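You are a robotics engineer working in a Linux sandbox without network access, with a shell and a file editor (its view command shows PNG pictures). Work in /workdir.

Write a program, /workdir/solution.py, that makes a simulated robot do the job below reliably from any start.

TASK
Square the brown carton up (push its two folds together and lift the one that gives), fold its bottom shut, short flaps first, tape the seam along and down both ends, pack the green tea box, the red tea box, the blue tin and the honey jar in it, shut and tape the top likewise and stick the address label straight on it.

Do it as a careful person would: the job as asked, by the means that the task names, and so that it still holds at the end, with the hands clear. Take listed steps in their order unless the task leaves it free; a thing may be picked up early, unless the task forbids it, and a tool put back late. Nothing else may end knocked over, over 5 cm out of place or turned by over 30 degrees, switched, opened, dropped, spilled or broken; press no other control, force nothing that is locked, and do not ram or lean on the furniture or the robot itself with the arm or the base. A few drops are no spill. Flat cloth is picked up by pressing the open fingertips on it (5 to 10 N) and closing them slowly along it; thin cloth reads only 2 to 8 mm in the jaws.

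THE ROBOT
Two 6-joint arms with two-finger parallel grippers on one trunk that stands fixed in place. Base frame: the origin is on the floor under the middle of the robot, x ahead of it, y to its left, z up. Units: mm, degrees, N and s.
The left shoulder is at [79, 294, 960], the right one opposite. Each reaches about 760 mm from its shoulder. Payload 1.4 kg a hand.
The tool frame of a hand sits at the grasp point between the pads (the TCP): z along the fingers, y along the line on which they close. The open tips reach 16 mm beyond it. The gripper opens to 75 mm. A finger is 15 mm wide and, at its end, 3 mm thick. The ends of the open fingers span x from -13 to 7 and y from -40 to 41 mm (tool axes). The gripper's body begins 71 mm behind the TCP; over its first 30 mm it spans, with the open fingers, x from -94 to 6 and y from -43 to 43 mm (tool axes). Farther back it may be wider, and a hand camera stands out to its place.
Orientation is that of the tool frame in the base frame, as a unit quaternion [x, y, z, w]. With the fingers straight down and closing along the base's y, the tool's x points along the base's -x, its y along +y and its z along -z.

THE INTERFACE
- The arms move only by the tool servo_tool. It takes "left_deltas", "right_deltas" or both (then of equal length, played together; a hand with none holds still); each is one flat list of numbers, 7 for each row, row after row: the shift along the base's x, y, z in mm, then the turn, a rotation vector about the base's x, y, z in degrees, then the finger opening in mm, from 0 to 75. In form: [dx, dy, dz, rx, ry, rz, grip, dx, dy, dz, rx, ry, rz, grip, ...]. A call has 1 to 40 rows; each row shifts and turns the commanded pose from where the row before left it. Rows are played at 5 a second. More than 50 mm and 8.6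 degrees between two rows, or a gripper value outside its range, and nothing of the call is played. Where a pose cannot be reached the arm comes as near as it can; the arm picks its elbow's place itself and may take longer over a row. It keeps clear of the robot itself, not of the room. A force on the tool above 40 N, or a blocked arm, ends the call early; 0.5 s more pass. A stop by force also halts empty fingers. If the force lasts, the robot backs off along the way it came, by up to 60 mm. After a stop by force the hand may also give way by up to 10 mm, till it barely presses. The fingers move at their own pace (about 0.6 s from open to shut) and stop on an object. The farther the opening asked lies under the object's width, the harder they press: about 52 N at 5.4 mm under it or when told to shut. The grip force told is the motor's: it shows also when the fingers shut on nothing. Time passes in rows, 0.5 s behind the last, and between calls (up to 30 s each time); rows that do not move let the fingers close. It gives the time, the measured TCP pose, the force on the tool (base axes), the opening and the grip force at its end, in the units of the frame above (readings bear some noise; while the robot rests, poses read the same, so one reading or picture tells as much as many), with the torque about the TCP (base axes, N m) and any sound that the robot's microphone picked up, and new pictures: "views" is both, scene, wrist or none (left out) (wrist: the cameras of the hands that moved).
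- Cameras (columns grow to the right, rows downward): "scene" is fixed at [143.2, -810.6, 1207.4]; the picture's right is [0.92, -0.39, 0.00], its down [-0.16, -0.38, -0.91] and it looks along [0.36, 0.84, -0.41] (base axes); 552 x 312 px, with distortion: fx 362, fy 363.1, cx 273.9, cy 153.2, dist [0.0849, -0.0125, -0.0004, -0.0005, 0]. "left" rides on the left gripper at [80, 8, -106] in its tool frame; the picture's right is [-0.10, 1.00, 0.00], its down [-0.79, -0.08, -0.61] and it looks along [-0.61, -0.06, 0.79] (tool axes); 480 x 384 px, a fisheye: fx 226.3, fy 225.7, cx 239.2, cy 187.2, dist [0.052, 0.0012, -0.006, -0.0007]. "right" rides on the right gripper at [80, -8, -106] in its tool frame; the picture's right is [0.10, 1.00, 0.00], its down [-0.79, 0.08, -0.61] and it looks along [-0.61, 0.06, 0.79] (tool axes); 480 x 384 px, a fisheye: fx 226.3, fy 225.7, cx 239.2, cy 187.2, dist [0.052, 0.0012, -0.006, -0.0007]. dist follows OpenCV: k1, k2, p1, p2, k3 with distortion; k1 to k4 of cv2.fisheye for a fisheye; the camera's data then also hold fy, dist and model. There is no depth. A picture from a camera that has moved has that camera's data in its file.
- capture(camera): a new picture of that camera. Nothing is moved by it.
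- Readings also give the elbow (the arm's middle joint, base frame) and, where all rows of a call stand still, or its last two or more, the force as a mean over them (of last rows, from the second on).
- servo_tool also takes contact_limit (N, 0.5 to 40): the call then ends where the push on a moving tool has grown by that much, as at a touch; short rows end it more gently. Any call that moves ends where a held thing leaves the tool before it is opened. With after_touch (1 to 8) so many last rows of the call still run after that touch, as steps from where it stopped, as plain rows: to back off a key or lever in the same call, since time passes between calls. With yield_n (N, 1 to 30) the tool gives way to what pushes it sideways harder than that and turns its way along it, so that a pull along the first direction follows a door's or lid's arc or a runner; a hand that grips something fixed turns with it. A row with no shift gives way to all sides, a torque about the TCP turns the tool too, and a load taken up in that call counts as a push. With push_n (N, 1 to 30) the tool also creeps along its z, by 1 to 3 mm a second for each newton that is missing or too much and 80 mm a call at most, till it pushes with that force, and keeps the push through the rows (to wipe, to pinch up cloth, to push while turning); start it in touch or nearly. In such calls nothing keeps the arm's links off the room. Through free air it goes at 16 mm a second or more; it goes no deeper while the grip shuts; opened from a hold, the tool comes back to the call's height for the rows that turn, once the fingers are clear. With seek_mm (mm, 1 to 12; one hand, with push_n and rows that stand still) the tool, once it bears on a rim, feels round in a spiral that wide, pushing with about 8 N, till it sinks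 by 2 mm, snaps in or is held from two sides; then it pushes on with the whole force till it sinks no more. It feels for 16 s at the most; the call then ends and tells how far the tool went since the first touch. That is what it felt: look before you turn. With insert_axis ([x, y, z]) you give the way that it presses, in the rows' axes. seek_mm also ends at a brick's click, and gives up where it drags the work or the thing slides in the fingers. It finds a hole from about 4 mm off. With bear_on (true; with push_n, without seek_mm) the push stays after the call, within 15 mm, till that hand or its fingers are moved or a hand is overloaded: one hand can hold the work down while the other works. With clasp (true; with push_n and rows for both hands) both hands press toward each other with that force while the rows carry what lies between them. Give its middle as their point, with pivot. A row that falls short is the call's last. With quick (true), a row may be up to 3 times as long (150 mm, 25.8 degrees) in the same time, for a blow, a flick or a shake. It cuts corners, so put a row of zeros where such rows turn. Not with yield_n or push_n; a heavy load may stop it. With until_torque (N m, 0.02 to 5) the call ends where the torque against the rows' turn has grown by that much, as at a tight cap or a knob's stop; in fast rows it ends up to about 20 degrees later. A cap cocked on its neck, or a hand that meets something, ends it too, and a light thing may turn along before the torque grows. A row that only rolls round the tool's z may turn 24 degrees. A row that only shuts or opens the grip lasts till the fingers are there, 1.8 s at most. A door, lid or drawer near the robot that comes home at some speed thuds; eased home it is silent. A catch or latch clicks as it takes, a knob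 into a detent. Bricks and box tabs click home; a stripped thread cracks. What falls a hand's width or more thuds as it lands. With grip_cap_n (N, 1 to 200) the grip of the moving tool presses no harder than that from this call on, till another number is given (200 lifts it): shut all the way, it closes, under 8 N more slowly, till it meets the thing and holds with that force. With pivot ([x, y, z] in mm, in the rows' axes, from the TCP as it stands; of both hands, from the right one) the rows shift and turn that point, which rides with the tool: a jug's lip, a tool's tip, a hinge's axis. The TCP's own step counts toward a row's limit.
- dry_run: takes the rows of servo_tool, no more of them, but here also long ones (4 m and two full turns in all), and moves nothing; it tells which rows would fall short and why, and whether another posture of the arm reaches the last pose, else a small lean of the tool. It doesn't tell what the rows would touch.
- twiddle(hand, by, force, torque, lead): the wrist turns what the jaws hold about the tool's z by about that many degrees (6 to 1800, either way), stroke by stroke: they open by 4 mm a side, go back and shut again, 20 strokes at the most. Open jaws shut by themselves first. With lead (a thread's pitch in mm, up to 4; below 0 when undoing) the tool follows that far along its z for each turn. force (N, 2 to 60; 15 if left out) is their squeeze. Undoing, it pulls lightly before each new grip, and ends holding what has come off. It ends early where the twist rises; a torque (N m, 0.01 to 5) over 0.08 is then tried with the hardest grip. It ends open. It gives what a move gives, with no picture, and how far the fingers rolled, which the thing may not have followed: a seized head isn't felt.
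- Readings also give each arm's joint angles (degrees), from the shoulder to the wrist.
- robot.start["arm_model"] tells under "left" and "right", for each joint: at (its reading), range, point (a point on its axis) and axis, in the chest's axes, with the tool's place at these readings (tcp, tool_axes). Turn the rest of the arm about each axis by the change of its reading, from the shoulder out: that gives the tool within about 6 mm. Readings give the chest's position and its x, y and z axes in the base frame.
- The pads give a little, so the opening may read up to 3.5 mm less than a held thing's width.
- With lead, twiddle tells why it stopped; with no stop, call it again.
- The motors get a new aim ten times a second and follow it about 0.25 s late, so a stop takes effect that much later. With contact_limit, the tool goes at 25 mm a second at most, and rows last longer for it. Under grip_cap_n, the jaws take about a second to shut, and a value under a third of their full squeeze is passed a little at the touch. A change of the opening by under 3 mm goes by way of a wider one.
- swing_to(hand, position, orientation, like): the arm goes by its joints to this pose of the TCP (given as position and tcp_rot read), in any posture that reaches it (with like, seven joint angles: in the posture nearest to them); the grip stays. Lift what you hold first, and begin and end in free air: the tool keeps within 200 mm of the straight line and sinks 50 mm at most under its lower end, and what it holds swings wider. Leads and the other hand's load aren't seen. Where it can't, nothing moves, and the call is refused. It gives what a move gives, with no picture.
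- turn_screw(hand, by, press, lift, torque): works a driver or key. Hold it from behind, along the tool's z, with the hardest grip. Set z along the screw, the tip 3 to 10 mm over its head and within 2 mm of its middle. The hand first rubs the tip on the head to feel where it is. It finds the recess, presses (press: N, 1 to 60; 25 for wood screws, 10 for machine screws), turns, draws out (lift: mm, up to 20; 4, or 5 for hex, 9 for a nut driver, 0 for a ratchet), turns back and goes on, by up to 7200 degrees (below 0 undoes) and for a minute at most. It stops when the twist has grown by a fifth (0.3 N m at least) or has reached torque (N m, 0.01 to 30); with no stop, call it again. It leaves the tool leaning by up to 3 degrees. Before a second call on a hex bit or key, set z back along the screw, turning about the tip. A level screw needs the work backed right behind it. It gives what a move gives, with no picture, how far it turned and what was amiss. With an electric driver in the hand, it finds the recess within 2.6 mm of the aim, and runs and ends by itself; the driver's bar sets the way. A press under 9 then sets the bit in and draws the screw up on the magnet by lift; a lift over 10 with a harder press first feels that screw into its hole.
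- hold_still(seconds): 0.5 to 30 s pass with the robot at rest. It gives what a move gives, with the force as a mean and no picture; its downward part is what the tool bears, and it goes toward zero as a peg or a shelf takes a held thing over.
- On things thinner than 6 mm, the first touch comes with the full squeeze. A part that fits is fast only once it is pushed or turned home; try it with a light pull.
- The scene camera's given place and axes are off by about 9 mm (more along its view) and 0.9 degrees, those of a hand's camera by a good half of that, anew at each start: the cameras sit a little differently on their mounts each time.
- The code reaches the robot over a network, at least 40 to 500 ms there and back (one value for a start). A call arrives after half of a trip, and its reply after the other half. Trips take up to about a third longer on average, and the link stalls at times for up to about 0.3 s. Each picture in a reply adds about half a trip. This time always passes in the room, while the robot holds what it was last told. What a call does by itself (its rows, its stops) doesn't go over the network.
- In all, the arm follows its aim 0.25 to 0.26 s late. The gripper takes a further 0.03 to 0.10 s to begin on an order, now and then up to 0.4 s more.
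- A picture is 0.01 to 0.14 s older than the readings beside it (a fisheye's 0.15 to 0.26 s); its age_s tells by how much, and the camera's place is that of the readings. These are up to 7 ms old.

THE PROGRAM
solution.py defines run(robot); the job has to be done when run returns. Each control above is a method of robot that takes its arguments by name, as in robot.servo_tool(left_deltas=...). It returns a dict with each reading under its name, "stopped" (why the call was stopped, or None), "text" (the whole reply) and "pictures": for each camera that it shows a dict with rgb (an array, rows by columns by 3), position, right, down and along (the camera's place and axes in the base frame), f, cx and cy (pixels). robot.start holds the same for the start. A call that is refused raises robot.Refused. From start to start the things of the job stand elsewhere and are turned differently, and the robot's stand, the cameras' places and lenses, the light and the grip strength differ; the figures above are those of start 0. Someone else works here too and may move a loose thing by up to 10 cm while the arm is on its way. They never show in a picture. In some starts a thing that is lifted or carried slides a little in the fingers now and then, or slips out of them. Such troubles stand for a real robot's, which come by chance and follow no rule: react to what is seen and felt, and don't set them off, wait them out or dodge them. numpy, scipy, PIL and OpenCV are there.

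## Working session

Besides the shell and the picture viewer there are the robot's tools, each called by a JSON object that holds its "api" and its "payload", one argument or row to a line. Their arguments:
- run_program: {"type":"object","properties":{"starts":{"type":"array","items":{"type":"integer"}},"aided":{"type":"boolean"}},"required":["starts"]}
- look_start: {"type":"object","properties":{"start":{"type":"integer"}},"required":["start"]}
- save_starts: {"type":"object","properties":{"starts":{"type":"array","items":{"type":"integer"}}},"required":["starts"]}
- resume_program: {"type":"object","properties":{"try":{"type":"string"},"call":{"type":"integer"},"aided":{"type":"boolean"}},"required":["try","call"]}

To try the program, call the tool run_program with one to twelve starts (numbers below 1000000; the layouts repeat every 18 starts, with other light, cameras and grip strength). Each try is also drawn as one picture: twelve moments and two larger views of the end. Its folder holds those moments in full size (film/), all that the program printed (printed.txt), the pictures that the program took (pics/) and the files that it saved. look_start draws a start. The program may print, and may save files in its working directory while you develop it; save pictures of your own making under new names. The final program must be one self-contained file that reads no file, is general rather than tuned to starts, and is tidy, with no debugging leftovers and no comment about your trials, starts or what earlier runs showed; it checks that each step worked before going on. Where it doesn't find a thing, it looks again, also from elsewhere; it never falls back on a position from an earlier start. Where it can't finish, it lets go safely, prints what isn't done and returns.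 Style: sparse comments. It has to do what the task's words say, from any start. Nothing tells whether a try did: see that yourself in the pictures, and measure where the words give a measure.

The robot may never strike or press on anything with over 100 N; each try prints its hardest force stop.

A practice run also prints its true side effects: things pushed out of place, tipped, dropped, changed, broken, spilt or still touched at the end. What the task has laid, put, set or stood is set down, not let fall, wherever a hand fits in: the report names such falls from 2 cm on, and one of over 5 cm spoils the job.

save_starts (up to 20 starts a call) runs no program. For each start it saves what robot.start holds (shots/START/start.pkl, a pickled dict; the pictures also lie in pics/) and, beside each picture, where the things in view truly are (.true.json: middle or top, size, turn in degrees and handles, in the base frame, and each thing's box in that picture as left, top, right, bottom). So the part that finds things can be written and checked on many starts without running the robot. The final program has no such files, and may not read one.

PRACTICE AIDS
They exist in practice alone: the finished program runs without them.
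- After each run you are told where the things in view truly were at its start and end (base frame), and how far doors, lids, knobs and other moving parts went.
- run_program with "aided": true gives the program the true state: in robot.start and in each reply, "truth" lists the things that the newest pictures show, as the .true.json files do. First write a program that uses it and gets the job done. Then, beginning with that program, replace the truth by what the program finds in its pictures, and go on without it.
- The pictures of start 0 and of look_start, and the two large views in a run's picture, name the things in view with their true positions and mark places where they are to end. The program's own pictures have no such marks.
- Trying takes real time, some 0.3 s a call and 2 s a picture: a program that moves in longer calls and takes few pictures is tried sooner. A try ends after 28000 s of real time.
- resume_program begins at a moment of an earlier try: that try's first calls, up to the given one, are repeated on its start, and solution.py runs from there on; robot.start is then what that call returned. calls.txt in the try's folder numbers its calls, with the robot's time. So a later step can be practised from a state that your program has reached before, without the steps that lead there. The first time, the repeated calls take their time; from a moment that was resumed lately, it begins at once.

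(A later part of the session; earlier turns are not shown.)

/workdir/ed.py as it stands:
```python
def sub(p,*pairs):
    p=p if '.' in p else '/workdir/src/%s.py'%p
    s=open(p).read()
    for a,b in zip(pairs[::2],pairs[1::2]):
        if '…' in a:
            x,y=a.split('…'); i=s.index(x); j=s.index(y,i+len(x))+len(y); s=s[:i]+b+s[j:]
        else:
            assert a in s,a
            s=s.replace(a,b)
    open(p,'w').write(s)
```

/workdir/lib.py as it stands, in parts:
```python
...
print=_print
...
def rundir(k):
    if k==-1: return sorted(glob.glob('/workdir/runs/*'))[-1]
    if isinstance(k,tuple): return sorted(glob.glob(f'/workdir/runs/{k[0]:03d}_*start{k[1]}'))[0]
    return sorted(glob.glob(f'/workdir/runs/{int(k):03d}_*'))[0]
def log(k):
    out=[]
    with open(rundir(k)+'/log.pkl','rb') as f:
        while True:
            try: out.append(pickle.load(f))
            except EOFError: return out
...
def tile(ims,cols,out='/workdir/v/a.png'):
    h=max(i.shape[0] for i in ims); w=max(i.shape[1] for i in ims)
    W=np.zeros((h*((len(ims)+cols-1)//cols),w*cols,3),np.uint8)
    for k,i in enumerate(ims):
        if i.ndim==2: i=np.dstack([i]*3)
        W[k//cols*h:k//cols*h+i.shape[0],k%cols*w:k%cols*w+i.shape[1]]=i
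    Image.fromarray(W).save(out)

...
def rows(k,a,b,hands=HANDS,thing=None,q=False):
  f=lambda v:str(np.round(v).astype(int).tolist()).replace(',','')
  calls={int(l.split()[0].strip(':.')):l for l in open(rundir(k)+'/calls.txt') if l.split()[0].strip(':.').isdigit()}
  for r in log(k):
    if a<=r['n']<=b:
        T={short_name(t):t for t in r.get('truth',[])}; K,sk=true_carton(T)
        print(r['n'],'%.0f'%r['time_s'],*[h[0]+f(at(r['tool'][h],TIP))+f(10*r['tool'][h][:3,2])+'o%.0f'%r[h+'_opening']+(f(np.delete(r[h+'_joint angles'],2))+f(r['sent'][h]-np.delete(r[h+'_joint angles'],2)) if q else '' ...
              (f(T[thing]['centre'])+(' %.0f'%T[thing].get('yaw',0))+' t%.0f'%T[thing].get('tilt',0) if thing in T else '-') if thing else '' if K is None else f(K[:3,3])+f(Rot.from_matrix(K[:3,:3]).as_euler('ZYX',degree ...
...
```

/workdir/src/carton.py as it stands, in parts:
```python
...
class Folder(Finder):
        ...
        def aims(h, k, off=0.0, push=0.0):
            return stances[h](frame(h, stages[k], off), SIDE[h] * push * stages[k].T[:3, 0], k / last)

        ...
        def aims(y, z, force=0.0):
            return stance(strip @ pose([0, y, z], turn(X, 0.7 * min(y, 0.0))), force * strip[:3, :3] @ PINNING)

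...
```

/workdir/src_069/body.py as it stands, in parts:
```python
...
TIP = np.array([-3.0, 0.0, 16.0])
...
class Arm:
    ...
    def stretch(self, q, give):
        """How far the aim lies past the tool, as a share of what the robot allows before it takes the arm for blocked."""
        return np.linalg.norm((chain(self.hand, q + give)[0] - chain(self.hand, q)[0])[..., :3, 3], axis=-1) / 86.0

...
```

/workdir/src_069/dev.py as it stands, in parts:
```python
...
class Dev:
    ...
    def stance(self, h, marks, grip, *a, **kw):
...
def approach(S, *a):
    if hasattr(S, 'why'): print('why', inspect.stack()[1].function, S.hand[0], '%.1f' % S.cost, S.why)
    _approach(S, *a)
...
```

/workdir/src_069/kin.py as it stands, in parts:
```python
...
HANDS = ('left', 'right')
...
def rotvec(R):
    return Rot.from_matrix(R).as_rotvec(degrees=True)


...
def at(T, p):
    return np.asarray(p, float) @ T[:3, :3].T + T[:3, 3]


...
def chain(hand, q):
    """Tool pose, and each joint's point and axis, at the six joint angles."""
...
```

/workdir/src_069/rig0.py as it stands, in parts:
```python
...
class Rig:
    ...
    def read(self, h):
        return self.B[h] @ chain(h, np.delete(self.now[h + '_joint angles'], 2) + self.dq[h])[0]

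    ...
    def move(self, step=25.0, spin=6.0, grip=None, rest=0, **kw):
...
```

View /workdir/runs/070_start65/film.png

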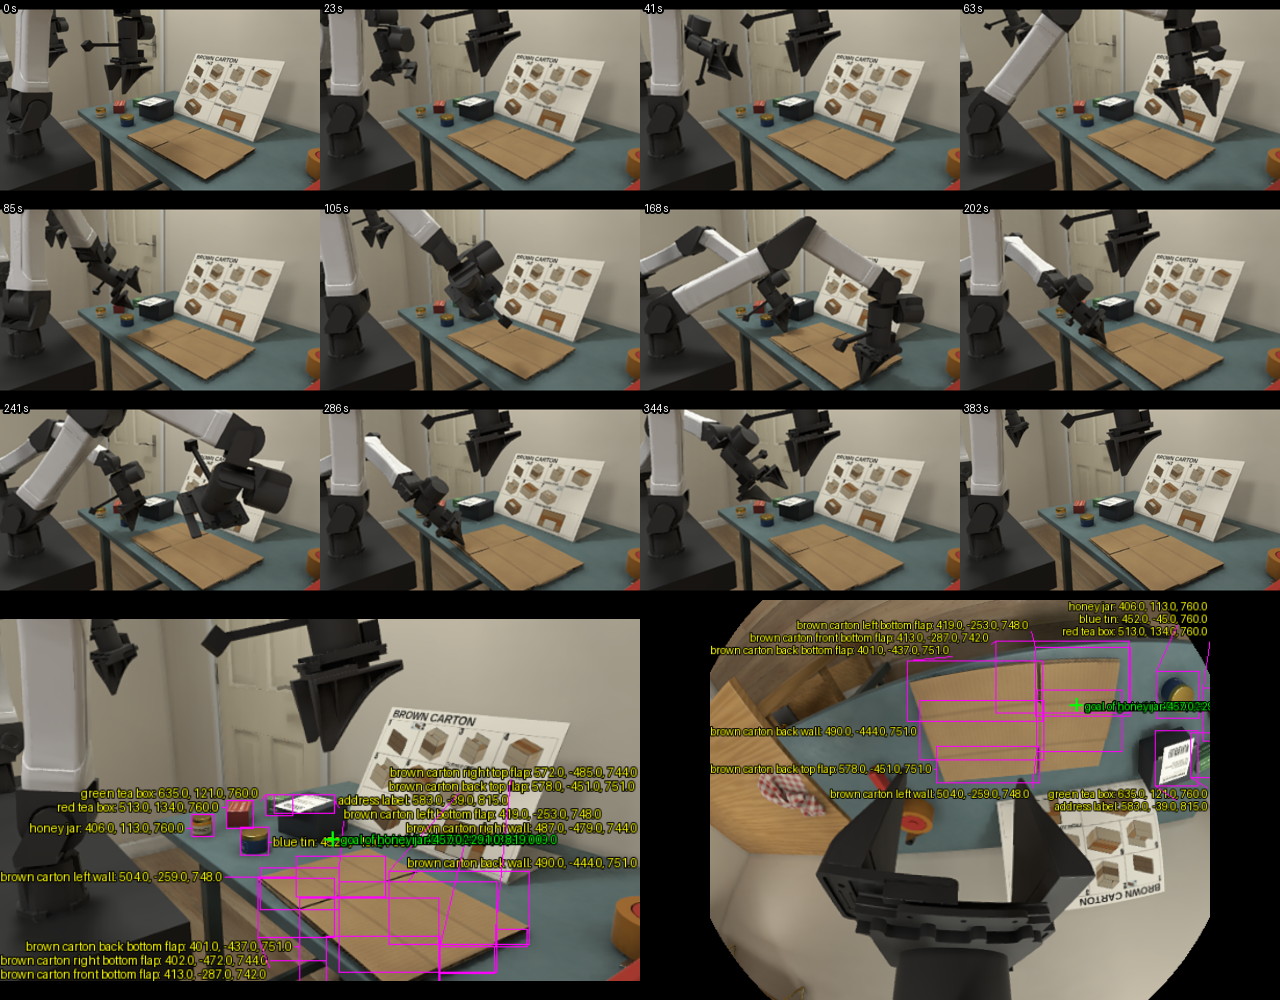

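```bash
cd /workdir && cat > t.py <<'E'
from lib import *
def err(r,h,key='sent'):
    q=np.delete(r[h+'_joint angles'],2); A,B=chain(h,r[key][h])[0],chain(h,q)[0]
    return '%.0f/%.0f'%(np.linalg.norm((A-B)[:3,3]),np.linalg.norm(rotvec(A[:3,:3]@B[:3,:3].T)))
for k in [(70,65),(69,65),(70,63),(70,20),(70,58),(70,24),(70,26),(70,23),(70,34),(69,18),(69,28),(69,32),(69,57),(69,35)]:
    txt=open(rundir(k)+'/out.txt').read().split('\n')
    L={r['n']:r for r in log(k)}
    ns=[int(l.split()[0][1:]) for l in txt if ' pin ' in l and l[0]=='#']
    print(k,err(L[ns[0]-7],'left'),err(L[ns[0]-6],'left'),[err(L[n],'left') for n in ns],[err(L[n],'left') for n in range(ns[-1]+1,ns[-1]+14,3)], L[ns[-1]]['left_wrist_force'])
L={r['n']:r for r in log((70,65))}
for n in (60,110,137): print(err(L[n],'left'),L[n]['left_wrist_force'])
E
python3 t.py | cut -c1-220; grep -h "blocked" runs/06[5-9]*/out.txt runs/070*/out.txt | sed 's/.*(\(left\|right\) hand): the arm was blocked//; s/;.*//' | sort | uniq -c
```

```text
(70, 65) 69/11 8/1 ['73/11'] ['9/1', '16/2', '2/0', '4/1', '2/1'] [-2.4, 6.6, 8.6]
(69, 65) 6/1 47/7 ['72/11'] ['72/11', '72/11', '72/11', '71/11', '71/11'] [0.0, -3.0, 6.0]
(70, 63) 61/10 8/0 ['62/10'] ['62/10', '61/10', '60/10', '61/10', '62/10'] [-1.5, 0.3, 5.9]
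(70, 20) 2/0 38/6 ['58/10'] ['58/10', '58/10', '57/10', '57/10', '57/10'] [0.4, -3.1, 6.2]
(70, 58) 49/8 3/0 ['52/10'] ['52/9', '51/9', '52/9', '50/9', '50/9'] [0.4, -3.1, 4.4]
(70, 24) 43/8 4/0 ['45/8'] ['45/8', '44/8', '42/7', '42/7', '42/7'] [0.2, -0.9, 4.4]
(70, 26) 55/9 4/0 ['61/10', '70/12', '58/9'] ['57/9', '57/9', '56/9', '56/9', '57/9'] [-1.5, 0.0, 7.8]
(70, 23) 33/5 48/9 ['49/9'] ['49/9', '48/9', '49/9', '49/9', '49/9'] [0.3, -1.7, 4.4]
(70, 34) 60/10 4/0 ['68/11', '62/10'] ['62/10', '60/10', '60/10', '59/9', '59/9'] [-1.1, -2.1, 5.9]
(69, 18) 48/9 4/0 ['59/10'] ['59/10', '59/10', '59/10', '58/10', '57/10'] [-0.9, -0.4, 6.9]
(69, 28) 49/8 5/1 ['51/8'] ['50/8', '50/8', '49/8', '48/8', '48/8'] [-2.2, 1.4, 6.9]
(69, 32) 58/10 4/1 ['61/10'] ['60/10', '60/10', '59/9', '59/9', '59/9'] [-1.3, -0.9, 7.4]
(69, 57) 37/6 56/10 ['60/11'] ['61/11', '60/11', '58/10', '58/10', '58/10'] [-2.7, 0.7, 8.8]
(69, 35) 57/9 5/0 ['55/9'] ['55/9', '54/9', '53/8', '53/8', '53/8'] [-1.0, -0.7, 5.9]
81/13 [-0.5, -1.1, -0.4]
90/14 [0.1, -0.9, 0.9]
83/13 [0.9, -0.6, 0.9]
      8  (hand on something outside)
```

```bash
cd /workdir && cat > t.py <<'E'
from lib import *
def err(r,h,key='sent'):
    q=np.delete(r[h+'_joint angles'],2); A,B=chain(h,r[key][h])[0],chain(h,q)[0]
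    return np.linalg.norm((A-B)[:3,3]),np.linalg.norm(rotvec(A[:3,:3]@B[:3,:3].T)),(r[key][h]-q),(A-B)[:3,3]
ok=[]
for d in sorted(glob.glob('runs/06[2-9]*')+glob.glob('runs/070*')):
    k=(int(d[5:8]),int(d.split('start')[-1]))
    txt=open(d+'/out.txt').read().split('\n')
    try: L={r['n']:r for r in log(k)}
    except: continue
    bl={int(l.split()[0][1:]):l for l in txt if 'blocked' in l}
    for n,r in L.items():
        if 'sent' not in r or n-1 not in L: continue
        for h in HANDS:
            e=err(r,h); p=err(L[n-1],h)
            if n in bl and h+' hand' in bl[n]: print(k,n,h[0],'%.0f/%.0f from %.0f'%(e[0],e[1],p[0]),e[2].round(),e[3].round(),bl[n].split('row')[1][:3],'z%.0f'%at(r['tool'][h],TIP)[2])
            elif n not in bl and e[0]>74 and e[0]>p[0]+3: ok.append((e[0],k,n,h[0],'%.0f/%.0f from %.0f'%(e[0],e[1],p[0]),e[2].round(),e[3].round(),'z%.0f'%at(r['tool'][h],TIP)[2]))
ok.sort(key=lambda x:-x[0]); print(len(ok))
for o in ok[:8]+[o for o in ok if int(o[-1][1:])<790][:8]: print(*o[1:])
E
python3 t.py | cut -c1-220
```

```text
Traceback (most recent call last):
  File "/workdir/t.py", line 8, in <module>
    txt=open(d+'/out.txt').read().split('\n')
        ~~~~^^^^^^^^^^^^^^
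FileNotFoundError: [Errno 2] No such file or directory: 'runs/062_start33/out.txt'
```

```bash
cd /workdir && sed -i 's|    txt=open(d+./out.txt.).read().split(.\\n.)|    if not os.path.exists(d+"/out.txt"): continue\n&|; 1s/^/import os\n/' t.py && python3 t.py | cut -c1-220
```

```text
(64, 26) 358 l 120/21 from 73 [-0.  6.  4. 12.  0. -0.] [-43.  53. -99.]  3  z946
(66, 47) 61 l 90/13 from 3 [-0.  3.  3.  7. -1.  1.] [-33.  46. -69.]  20 z762
(66, 47) 113 l 98/15 from 3 [-0.  4.  2.  9. -1.  1.] [-35.  50. -76.]  20 z761
(66, 47) 131 l 95/14 from 3 [-0.  4.  2.  8. -1.  1.] [-33.  48. -75.]  20 z762
(69, 65) 83 l 88/14 from 8 [-0.  3.  3.  8. -1.  1.] [-30.  48. -67.]  13 z760
(69, 65) 118 l 79/13 from 43 [-0.  3.  2.  8. -1.  1.] [-28.  43. -60.]  6  z760
(70, 65) 60 l 81/13 from 47 [-1.  4.  2.  7. -1.  1.] [-21.  49. -61.]  5  z759
(70, 65) 110 l 90/14 from 18 [-0.  4.  1.  9. -3.  1.] [-32.  47. -70.]  12 z759
(70, 65) 137 l 83/13 from 8 [-0.  3.  2.  7. -2.  1.] [-27.  45. -63.]  12 z760
136
(69, 24) 378 r 231/66 from 25 [ 20.   5.  -6.  12. -32. -42.] [ 42. 226. -17.] z1103
(66, 40) 813 l 143/17 from 6 [2. 8. 6. 4. 5. 2.] [ -21.   28. -139.] z976
(66, 30) 668 r 126/64 from 25 [-51.  21. -20.  36. -25. 114.] [108.  -1.  64.] z1433
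(70, 26) 232 r 104/11 from 56 [ 0.  5.  4.  2.  2. -4.] [ -27.   12. -100.] z836
(66, 40) 773 l 103/15 from 93 [ 0.  8.  4.  2. -6.  2.] [-44.  26. -89.] z874
(66, 40) 783 l 102/16 from 98 [ 0.  8.  3.  3. -6.  2.] [-44.  27. -88.] z874
(66, 40) 780 l 102/16 from 86 [ 0.  8.  3.  3. -6.  2.] [-44.  26. -88.] z874
(69, 24) 378 l 100/17 from 83 [-0.  5.  3.  9.  0. -0.] [-30.  43. -85.] z936
```

```bash
cd /workdir && python3 - <<'E'
s=open('t.py').read()
s=s.replace("if n in bl and h+' hand' in bl[n]: print","if 0: print").replace("e[0]>74 and e[0]>p[0]+3: ok.append((e[0],","abs(e[2][3])>6.5 and e[0]<110 and e[0]>p[0]+8: ok.append((abs(e[2][3]),").replace("<790][:8]","<800][:8]").replace("'z%.0f'%at(r['tool'][h],TIP)[2]))","np.delete(r[h+'_joint angles'],2).round(),'z%.0f'%at(r['tool'][h],TIP)[2]))")
s+="\nok.sort(key=lambda o:-int(o[4].split('/')[0]))\nfor o in ok[:10]: print(*o[1:])"
open('t.py','w').write(s)
E
python3 t.py | cut -c1-220
```

```text
84
(69, 20) 121 l 58/13 from 30 [  1.   3.   1. -16.   3.   1.] [ 39. -38. -20.] [46. 66. 54. 51. 79. 32.] z741
(69, 24) 137 r 68/15 from 19 [  1.   1.  -1. -14.  -4.  -1.] [ 67.  -2. -12.] [-17.  34. 120.  36.  77. -48.] z739
(69, 20) 104 l 58/12 from 34 [  0.   3.  -1. -14.   1.   1.] [ 37. -39. -21.] [48. 67. 53. 60. 75. 35.] z741
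(69, 20) 50 l 51/13 from 10 [ -0.  -0.   1. -14.   2.   2.] [ 41. -31.   2.] [44. 66. 56. 49. 76. 42.] z742
(69, 24) 171 r 55/13 from 19 [  1.   2.   0. -14.  -4.  -1.] [ 54.   1. -10.] [-18.  29. 125.  27.  76. -38.] z740
(69, 20) 138 l 49/10 from 32 [  0.   2.   0. -13.   1.   2.] [ 27. -34. -22.] [50. 64. 59. 55. 83. 40.] z741
(69, 20) 67 l 46/11 from 14 [ -0.   0.   1. -13.   3.   1.] [ 37. -28.  -4.] [47. 66. 55. 48. 79. 38.] z742
(66, 45) 120 r 37/7 from 4 [  2.   5.   5. -13.  -6.   0.] [ 10.  24. -27.] [ -7.  -3. 137.  40.  70.  11.] z852
(69, 20) 121 l 58/13 from 30 [  1.   3.   1. -16.   3.   1.] [ 39. -38. -20.] [46. 66. 54. 51. 79. 32.] z741
(69, 24) 137 r 68/15 from 19 [  1.   1.  -1. -14.  -4.  -1.] [ 67.  -2. -12.] [-17.  34. 120.  36.  77. -48.] z739
(69, 20) 104 l 58/12 from 34 [  0.   3.  -1. -14.   1.   1.] [ 37. -39. -21.] [48. 67. 53. 60. 75. 35.] z741
(69, 20) 50 l 51/13 from 10 [ -0.  -0.   1. -14.   2.   2.] [ 41. -31.   2.] [44. 66. 56. 49. 76. 42.] z742
(69, 24) 171 r 55/13 from 19 [  1.   2.   0. -14.  -4.  -1.] [ 54.   1. -10.] [-18.  29. 125.  27.  76. -38.] z740
(69, 20) 138 l 49/10 from 32 [  0.   2.   0. -13.   1.   2.] [ 27. -34. -22.] [50. 64. 59. 55. 83. 40.] z741
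(69, 20) 67 l 46/11 from 14 [ -0.   0.   1. -13.   3.   1.] [ 37. -28.  -4.] [47. 66. 55. 48. 79. 38.] z742
(69, 24) 84 l 55/12 from 25 [ -1.   1.  -1. -12.   3.  -0.] [ 49. -15. -19.] [37. 68. 54. 64. 78. 26.] z741
(69, 24) 378 l 100/17 from 83 [-0.  5.  3.  9.  0. -0.] [-30.  43. -85.] [53. 38. 68. 28. 92. -1.] z936
(69, 23) 259 l 99/16 from 83 [-0.  5.  3.  8.  0.  0.] [-24.  40. -88.] [54. 38. 68. 25. 91. -1.] z935
(65, 26) 364 l 97/17 from 83 [0. 6. 3. 9. 0. 0.] [-34.  41. -80.] [50. 41. 64. 35. 90. -1.] z935
(66, 26) 629 l 91/15 from 76 [ 0.  5.  3.  7. -0.  0.] [-36.  43. -72.] [51. 54. 61. 29. 91. -0.] z848
(66, 26) 638 l 90/15 from 72 [-0.  5.  3.  7. -0.  0.] [-35.  43. -71.] [51. 53. 61. 29. 91. -0.] z848
(69, 18) 268 l 88/15 from 71 [-0.  4.  4.  7.  1. -0.] [-25.  42. -73.] [52. 40. 66. 32. 87. -2.] z923
(69, 35) 249 l 87/15 from 66 [-0.  4.  4.  7.  0. -0.] [-26.  39. -74.] [52. 40. 66. 32. 90.  2.] z923
(69, 35) 260 l 86/15 from 73 [-0.  5.  3.  7.  0. -0.] [-26.  38. -73.] [52. 40. 67. 31. 89.  2.] z922
(66, 45) 394 l 86/14 from 69 [0. 5. 2. 7. 0. 0.] [-22.  36. -75.] [60. 46. 56. 37. 89.  3.] z923
(66, 31) 256 l 86/15 from 70 [-0.  4.  4.  7.  0. -0.] [-28.  39. -71.] [52. 39. 69. 31. 86. -3.] z921
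```

```bash
cd /workdir && python3 - <<'E'
s=open('t.py').read()
s=s.replace("abs(e[2][3])>6.5 and e[0]<110 and e[0]>p[0]+8","e[0]<110 and e[0]>p[0]+22").replace("for o in ok[:8]+[o for o in ok if int(o[-1][1:])<800][:8]: print(*o[1:])","").replace("ok[:10]","ok[:14]")
open('t.py','w').write(s)
E
python3 t.py | cut -c1-220
```

```text
284
(70, 26) 232 r 104/11 from 56 [ 0.  5.  4.  2.  2. -4.] [ -27.   12. -100.] [-32.  86.  27.  -5.  84.  39.] z836
(66, 40) 772 l 93/14 from 67 [ 0.  7.  3.  3. -5.  1.] [-41.  28. -79.] [55. 42. 75. 31. 93.  1.] z863
(69, 63) 659 l 86/14 from 3 [-0.  5.  3.  6.  5. -2.] [-17.  35. -77.] [43. 58. 65. 12. 43.  6.] z848
(69, 24) 397 l 83/14 from 46 [-1.  5.  2.  9. -1.  4.] [  1.   8. -83.] [ 71.  44. 112. -77. 130. -89.] z966
(66, 45) 319 l 81/13 from 3 [-0.  4.  3.  6.  6. -2.] [-11.  26. -76.] [40. 51. 62. 22. 43. 25.] z920
(66, 45) 417 l 81/13 from 4 [ 0.  4.  4.  5.  6. -2.] [-12.  25. -76.] [41. 50. 64. 21. 43. 26.] z921
(69, 65) 338 l 80/11 from 2 [ 0.  6. -1.  5.  8. -3.] [ -5.  10. -80.] [29. 71. 34. 42. 24. 37.] z917
(69, 63) 291 l 79/13 from 5 [-0.  4.  3.  6.  6. -2.] [-10.  25. -75.] [40. 52. 61. 23. 43. 25.] z920
(66, 31) 278 l 78/14 from 3 [-0.  4.  3.  7.  6. -1.] [-18.  25. -72.] [ 31.  38.  87.  10.  25. -43.] z924
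(66, 26) 286 l 77/13 from 4 [-0.  4.  3.  5.  6. -2.] [-16.  26. -71.] [30. 46. 71. 22. 44. 22.] z921
(66, 45) 517 l 77/12 from 3 [ 0.  4.  3.  5.  6. -2.] [-11.  24. -73.] [41. 50. 65. 20. 44. 27.] z921
(69, 57) 288 l 75/14 from 4 [-0.  4.  3.  7.  5. -1.] [-24.  30. -64.] [ 34.  36.  84.  19.  43. -18.] z924
(69, 32) 278 l 75/13 from 3 [-0.  3.  4.  5.  6. -2.] [-14.  24. -69.] [32. 39. 84. 11. 42. 22.] z920
(66, 30) 553 l 74/19 from 3 [2. 5. 1. 9. 1. 5.] [-24.   3. -70.] [ 38.  46. 123. -82.  46.  70.] z902
```

```bash
cd /workdir && python3 - <<'E'
from ed import sub
sub('carton',"""        stance.approach(aims(-10, top + 25), aims(-10, top + 12))
        self.move(6.0, left=[aims(10, top + 12), aims(10, top), aims(10, top, 0.5)])
        self.move(6.0, left=aims(10, felt()[1], 1))
""","""        probing, firm = np.minimum(1.0, np.array([0.62, 0.78]) / stance.arm.stretch(aims(0, 0), aims(0, 0, 1) - aims(0, 0)))
        stance.approach(aims(-10, top + 25), aims(-10, top + 12))
        self.move(6.0, left=[aims(10, top + 12), aims(10, top), aims(10, top, 0.5)])
        self.move(6.0, left=aims(10, felt()[1], probing))
""","left=aims(edge, level, 1))","left=aims(edge, level, probing))",
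"""height - 2.0)
""","""height - 2.0)
        self.move(6.0, left=aims(edge, level, firm))
""")
E
grep -H "left the tool" runs/06[4-9]*/out.txt | cut -c1-150; cat > t.py <<'E'
from lib import *
import re,os
for d in sorted(glob.glob('runs/06[4-9]*')):
    if not os.path.exists(d+'/out.txt'): continue
    k=(int(d[5:8]),int(d.split('start')[-1]))
    L=log(k)
    for a,b in zip(L,L[1:]):
        if 17<a['right_opening']<25 and b['right_opening']<3:
            print(k); rows(k,a['n']-2,b['n']+1,['right'],'tape gun')
E
python3 t.py
```

```text
runs/065_start26/out.txt:#364 ['stopped in row 3 (right hand): the held thing left the tool; the commanded pose is now the measured one']
runs/066_start26/out.txt:#482 ['stopped in row 7 (right hand): the held thing left the tool; the commanded pose is now the measured one']
runs/066_start40/out.txt:#588 ['stopped in row 7 (left hand): the held thing left the tool; the commanded pose is now the measured one']
runs/066_start40/out.txt:#789 ['stopped in row 11 (left hand): the held thing left the tool; the commanded pose is now the measured one']
runs/069_start23/out.txt:#259 ['stopped in row 1 (right hand): the held thing left the tool; the commanded pose is now the measured one']
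runs/069_start24/out.txt:#378 ['stopped in row 29 (right hand): the held thing left the tool; the commanded pose is now the measured one']
runs/069_start28/out.txt:#449 ['stopped in row 7 (left hand): the held thing left the tool; the commanded pose is now the measured one']
runs/069_start34/out.txt:#675 ['stopped in row 3 (right hand): the held thing left the tool; the commanded pose is now the measured one']
(69, 23)
256 647 r[548 -313 1061][8 6 -3]o22 [561 -332 1019] -5 t90
257 648 r[548 -313 1061][8 6 -3]o22 [561 -332 1019] -4 t90
258 649 r[539 -297 1081][8 6 -3]o23 -
259 650 r[540 -295 1077][8 6 -3]o0 -
260 651 r[540 -295 1077][8 6 -3]o0 -
(69, 24)
375 857 r[356 -493 833][3 1 -9]o22 [409 -456 849] 20 t0
376 858 r[356 -492 833][3 1 -9]o22 [409 -456 849] 20 t0
377 860 r[356 -492 833][3 1 -9]o22 [409 -456 849] 20 t0
378 866 r[506 -548 1103][9 -3 -3]o0 -
379 867 r[506 -549 1103][9 -3 -3]o0 -
(69, 34)
672 1616 r[283 22 979][9 4 -3]o22 [301 -16 945] -57 t90
673 1625 r[632 -462 1168][6 -7 -4]o22 [664 -426 1139] 25 t78
674 1630 r[486 -633 824][4 1 -9]o22 [521 -625 784] 39 t32
675 1631 r[490 -638 815][4 1 -9]o0 [520 -623 769] 40 t0
676 1632 r[490 -638 815][4 1 -9]o0 [520 -623 769] 40 t0
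```

```bash
cd /workdir && cat > t.py <<'E'
from lib import *
import re,os
for k,a,b in [((65,26),360,366),((66,26),478,486),((69,23),236,262),((69,24),374,382),((69,34),673,690)]:
    print(k); rows(k,a,b,['right'],'tape gun')
E
python3 t.py | awk 'NF<3 || $3!=p {print} {p=$3}'; for s in 23 24 34; do grep -E "TROUBLE|EXC" runs/069_start$s/out.txt | cut -c1-160; done;  grep -E "TROUBLE|EXC" runs/06[56]_start26/out.txt | cut -c1-160
```

```text
(65, 26)
360 999 r[559 -550 848][4 1 -9]o22 [565 -502 865] 50 t11
361 1001 r[579 -499 867][4 1 -9]o22 [565 -448 876] 71 t23
362 1002 r[593 -449 886][5 2 -9]o22 [560 -404 882] 91 t35
363 1004 r[644 -435 930][7 1 -7]o4 -
364 1005 r[654 -428 942][7 1 -7]o0 -
365 1006 r[655 -427 943][7 1 -7]o0 -
(66, 26)
478 1189 r[451 225 785][4 5 -8]o62 -
481 1193 r[450 227 755][4 5 -8]o45 -
482 1195 r[456 233 827][4 5 -7]o15 -
484 1197 r[454 232 827][4 5 -7]o0 -
485 1198 r[456 234 831][4 5 -7]o0 -
(69, 23)
236 614 r[413 -495 813][3 1 -9]o66 [468 -466 769] 10 t0
239 618 r[412 -492 787][3 1 -9]o66 [468 -466 769] 10 t0
240 619 r[414 -494 790][3 1 -9]o66 [468 -466 769] 10 t0
241 620 r[413 -495 755][3 1 -9]o66 [468 -466 769] 10 t0
242 621 r[412 -493 752][3 1 -9]o66 [468 -466 769] 10 t0
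244 623 r[413 -495 754][3 1 -9]o22 [461 -456 769] 26 t0
245 626 r[414 -495 834][3 1 -9]o22 [462 -457 850] 25 t0
246 629 r[413 -495 833][3 1 -9]o22 [462 -457 850] 25 t0
251 634 r[414 -495 834][3 1 -9]o22 [462 -457 850] 25 t0
256 647 r[548 -313 1061][8 6 -3]o22 [561 -332 1019] -5 t90
258 649 r[539 -297 1081][8 6 -3]o23 -
259 650 r[540 -295 1077][8 6 -3]o0 -
(69, 24)
374 856 r[356 -492 833][3 1 -9]o22 [409 -456 849] 20 t0
378 866 r[506 -548 1103][9 -3 -3]o0 -
381 869 r[507 -548 1102][9 -3 -3]o0 -
382 870 r[506 -549 1102][9 -3 -3]o0 -
(69, 34)
673 1625 r[632 -462 1168][6 -7 -4]o22 [664 -426 1139] 25 t78
674 1630 r[486 -633 824][4 1 -9]o22 [521 -625 784] 39 t32
675 1631 r[490 -638 815][4 1 -9]o0 [520 -623 769] 40 t0
677 1632 r[489 -637 814][4 1 -9]o0 [520 -623 769] 40 t0
678 1633 r[490 -637 815][4 1 -9]o0 [520 -623 769] 40 t0
680 1636 r[502 -640 831][4 1 -9]o0 [520 -623 769] 40 t0
681 1637 r[501 -646 886][5 1 -9]o0 [520 -623 769] 40 t0
683 1639 r[492 -647 874][4 1 -9]o0 [520 -623 769] 40 t0
684 1641 r[490 -645 870][4 1 -9]o60 [520 -623 769] 40 t0
685 1646 r[339 -431 1022][2 -1 -10]o60 [520 -623 769] 40 t0
686 1648 r[360 -256 1016][1 3 -10]o60 -
690 1676 r[493 -426 832][-1 -2 -10]o75 [520 -623 769] 40 t0
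#261 TROUBLE a move was cut short seal:1710 tape:1668 settle:770 move:715 play:732
#377 TROUBLE the right arm cannot reach [484 -732 829] seal:1710 tape:1644 take_gun:1561 travel:942 reach:691
#487 TROUBLE the tape gun is not where it should be seal:1710 tape:1644 take_gun:1559 drag_gun:1549 review:1013
EXC Failed('the tape gun is not where it should be') run:2106 attempt:1961 seal:1710 tape:1644 take_gun:1559 drag_gun:1549 review:1013
#94 TROUBLE a move was cut short square:1291 erect:1262 pin:1235 approach:2091 approach:656 travel:947 travel:807 move:715 play:732
#115 TROUBLE a move was cut short square:1290 make_room:1225 deed:1147 approach:2091 approach:657 settle:762 move:715 play:732
#380 TROUBLE a move was cut short seal:1710 tape:1665 travel:947 travel:807 move:715 play:732
#400 TROUBLE a flap is not in the hand seal:1709 align:1329 deed:1202
#417 TROUBLE a flap is not in the hand seal:1709 align:1329 deed:1202
EXC Failed('a flap is not in the hand') run:2106 attempt:1961 seal:1709 align:1329 deed:1202
#677 TROUBLE a move was cut short seal:1710 tape:1690 leave_gun:1598 settle:762 move:715 play:732
#749 TROUBLE the right arm cannot reach [524 -686 829] seal:1712 take_gun:1561 travel:942 reach:691
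#828 TROUBLE the tape gun is not in the hand seal:1712 take_gun:1568
EXC Failed('the tape gun is not in the hand') run:2106 attempt:1961 seal:1712 take_gun:1568
runs/065_start26/out.txt:EXC Failed('a move was cut short') run:1962 seal:1603 tape:1570 approach:1948 approach:651 travel:936 travel:796 move:710 play:1955 pla
runs/066_start26/out.txt:#484 TROUBLE a move was cut short <lambda>:1845 stow:1786 pick:1694 move:710 play:727
```

```bash
cd /workdir && for s in 20 58 26 23 34 24; do echo $s; sed -n '/TROUBLE dropped/,$p' runs/070_start$s/out.txt | sed 's/ dC.*//; s/step:22[0-9]* //' | cut -c1-130 | head -22; done; cat > t.py <<'E'
from lib import *
for s in (20,58,26,23,34,24,63):
    last=None; out=[]
    for r in log((70,s)):
        t=[t for t in r.get('truth',[]) if t['name']=='tape gun']
        if t and t[0]['centre'][2]<900:
            x=[*np.round(t[0]['centre']).astype(int).tolist(),int(t[0]['yaw']),t[0]['tilt']]
            if last is None or np.abs(np.subtract(x,last)).max()>20: out.append('%d:%s'%(r['n'],str(x).replace(',',''))); last=x
    print(s,*out[2:])
E
python3 t.py
```

```text
20
#143 TROUBLE dropped step:2228
#159 t482 gun 0.49 0.67 2.09
#167 t518 gun 0.46 0.50 2.95
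#167 t518 shift [569.8 -449.6 -72.1] 0 to [362.5 -619.7 -32.6] 0 at 45
#188 TROUBLE the tape gun is not where it should be ready_gun:1657 shift_gun:1642 see_gun:1598 review:1063
#210 TROUBLE the tape gun is not where it should be ready_gun:1649 see_gun:1598 review:1063
EXC Failed('the tape gun is not where it should be') run:2230 attempt:2074 ready_gun:1649 see_gun:1598 review:1063
58
#141 TROUBLE dropped step:2228
#165 TROUBLE the tape gun is not where it should be ready_gun:1649 see_gun:1598 review:1063
#178 t538 gun 0.51 0.66 1.08
#178 t538 shift [505.8 -492 163.7] 180 to [360.8 -525.2 32.2] 0 at 14
#186 MOVED tape gun [68 -23 138]
#187 MOVED tape gun [-223 -40 -27]
#188 MOVED tape gun [-202 -101 -126]
#190 ['heard: thud, thud']
#203 TROUBLE the tape gun is not where it should be ready_gun:1657 shift_gun:1642 see_gun:1598 review:1063
EXC Failed('the tape gun is not where it should be') run:2230 attempt:2074 ready_gun:1657 shift_gun:1642 see_gun:1598 review:1063
26
#158 TROUBLE dropped step:2228
#174 t469 gun 0.46 0.48 1.09
#174 t469 shift [642.3 -602.8 136.9] 180 to [551.2 -573.4 136.9] 180 at 14
why shift_gun r 12.2 3:carton48=-0.9
#187 t514 gun 0.52 0.55 1.06
#187 t514 shift [648 -597.4 138.7] 180 to [551.2 -573.4 138.7] 180 at 14
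why shift_gun r 12.3 3:carton48=-0.9
#200 t549 gun 0.48 0.55 1.05
#200 t549 shift [649.9 -597.8 138.9] 180 to [551.2 -573.4 138.9] 180 at 14
why shift_gun r 13.6 3:carton48=-1.0
#206 MOVED tape gun [13 -4 0]
#213 t588 gun 0.53 0.66 1.08
#213 t588 shift [661.8 -604.9 137.4] 180 to [551.2 -573.4 137.4] 180 at 14
why shift_gun r 13.7 3:carton48=-1.0
#219 MOVED tape gun [17 -4 -1]
#226 t624 gun 0.56 0.68 1.09
#226 t624 shift [680.1 -606.4 137 ] 180 to [551.2 -573.4 137 ] 180 at 14
why shift_gun r 17.1 3:carton48=-1.3 3:room48=0.4
#232 MOVED tape gun [17 -4 0]
#235 MOVED tape gun [-42 23 -1]
#236 MOVED tape gun [-31 54 -2]
#239 t658 gun 0.62 0.69 1.00
23
#136 TROUBLE dropped step:2228
#160 TROUBLE the tape gun is not where it should be ready_gun:1649 see_gun:1598 review:1063
#181 TROUBLE the tape gun is not where it should be ready_gun:1649 see_gun:1598 review:1063
EXC Failed('the tape gun is not where it should be') run:2230 attempt:2074 ready_gun:1649 see_gun:1598 review:1063
34
#145 TROUBLE dropped step:2228
#169 TROUBLE the tape gun is not where it should be ready_gun:1649 see_gun:1598 review:1063
#190 TROUBLE the tape gun is not where it should be ready_gun:1649 see_gun:1598 review:1063
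EXC Failed('the tape gun is not where it should be') run:2230 attempt:2074 ready_gun:1649 see_gun:1598 review:1063
24
#143 TROUBLE dropped step:2228
#159 t424 gun 0.46 0.74 2.96
#159 t424 shift [597.1 -423.1 107.8] 0 to [383 -478.7 78.7] 0 at 14
#167 MOVED tape gun [-191 -63 8]
#169 MOVED tape gun [10 1 -8]
#174 t464 gun 0.54 0.71 2.63
GUN [427.0, -478.0, 769.0] 76.0 0 [410.9 -482.4 75.8]
#174 t464 == up [88 1 1 1 -1]
#178 t471 gun 0.59 0.72 2.63
#178 t471 shift [411.1 -483.1 76 ] 0 to [397.3 -466.4 9.6] 0 at 45
#186 MOVED tape gun [-15 16 0]
#192 t503 gun 0.65 0.86 3.00
GUN [411.0, -462.0, 769.0] 11.0 0 [397.5 -466.9 10.8]
home [397.3 -466.4 9.6]
20
58
26
23
34
24
63
```

```bash
cd /workdir && sed -i "s/t\['name'\]=='tape gun'/short_name(t)=='tape gun'/" t.py && cat >> t.py <<'E'
ims=[]
for s in (20,23,34,26):
    im=np.array(Image.open(rundir((70,s))+'/film.png').convert('RGB')); ims.append(im[600:1000,:640])
tile(ims,2)
E
sed -i '1s/^/from PIL import Image\n/' t.py; python3 t.py; sed -n '/^class Thing/,/^class Carton/p' src/shape.py; grep -n "tape gun" -A8 src/shape.py | head -30
```

```text
20 142:[597 -519 793 84 54]
58 140:[489 -497 767 163 175] 187:[334 -560 879 -141 120] 188:[132 -661 753 -149 171]
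26 171:[634 -598 767 138 176] 219:[669 -604 768 137 174] 232:[697 -608 770 135 179] 235:[655 -585 769 134 179] 236:[624 -531 767 85 176] 247:[552 -567 771 80 169]
23 144:[594 -631 767 -178 176]
34 144:[601 -411 817 123 90]
24 142:[611 -414 774 105 1] 167:[421 -478 777 77 16] 186:[411 -462 769 11 0]
63 153:[595 -588 792 90 51] 184:[568 -589 769 112 0] 186:[366 -614 769 60 0] 205:[346 -627 769 1 0]
class Thing:
    """Something on the table; its state is x, y, z and heading."""

    def __init__(self, name, state):
        self.name, self.state = name, np.array(state, float)

    def changed(self, state):
        twin = copy.copy(self)
        twin.state = np.array(state, float)
        return twin

    @property
    def T(self):
        return pose(self.state[:3], turn(Z, self.state[3]))

    def parts(self):
        T = self.T @ spun(X, 54.5) if self.name == 'leaflet' else self.T
        return [(T, prism) for prism in SHAPES[self.name]]

    def boxes(self):
        return [prism.box(T) for T, prism in self.parts()]


AXIS = 29.0


class Gun(Thing):
    """The tape gun; with a roll of 180 degrees it lies upside down."""

    def __init__(self, x, y, yaw, roll=0.0):
        super().__init__('tape gun', [x, y, TABLE, yaw])
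        self.roll = roll

    @property
    def T(self):
        return super().T @ pose(AXIS * Z, turn(X, self.roll)) @ pose(-AXIS * Z)

    @property
    def place(self):
        return self.state[[0, 1, 3]]

    def way(self, place):
        return np.array([*place[:2] - self.state[:2], 0.0, 0.0 if self.roll else wrap(place[2] - self.state[3])])

    def distance(self, place):
        """How far it is from lying face up at an x, y and heading."""
        return np.linalg.norm(self.way(place) * [1.0, 1.0, 0.0, 1.5]) + 4.0 * self.roll


LENGTH, WIDTH, HEIGHT, BOARD, FLAP, FLUTE = 220.0, 150.0, 101.5, 3.5, 75.8, 7.68
LID = HEIGHT / 2 + BOARD
RIGHT, BACK, LEFT, FRONT = range(4)
SKEW, NEAR, FAR = 4, slice(5, 9), slice(9, 13)
CREASES = [HEIGHT / 2 - BOARD, HEIGHT / 2] * 2
WALLS = [slab((-n / 2 - 1, -c, -BOARD / 2), (n / 2 + 1, c, BOARD / 2), CARD) for n, c in zip([WIDTH, LENGTH] * 2, CREASES)]
FLAPS = [slab((2.8 - n / 2, 0, -BOARD / 2), (n / 2 - 2.8, FLAP, BOARD / 2), CARD) for n in [WIDTH, LENGTH] * 4]


class Carton(Thing):
52:    'tape gun': [slab((-153, -27.5, 12), (-23, -7.5, 45), RED), drum((36, 8), 54, 5, 53, TAPE), drum((36, 8), 36.5, 4, 54, RED),
53-                 drum((141.5, -50.5), 12, 4, 54, DARK), Prism([(-38, -37), (143, -57), (148, -48), (65, 24), (-38, 19)], 0, 3, None)],
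54-    'leaflet': [slab((-210, 0, -120), (210, 322, 0), WHITE)],
55-}
56-
57-
58-class Thing:
59-    """Something on the table; its state is x, y, z and heading."""
60-
--
85:    """The tape gun; with a roll of 180 degrees it lies upside down."""
86-
87-    def __init__(self, x, y, yaw, roll=0.0):
88:        super().__init__('tape gun', [x, y, TABLE, yaw])
89-        self.roll = roll
90-
91-    @property
92-    def T(self):
93-        return super().T @ pose(AXIS * Z, turn(X, self.roll)) @ pose(-AXIS * Z)
94-
95-    @property
96-    def place(self):
```

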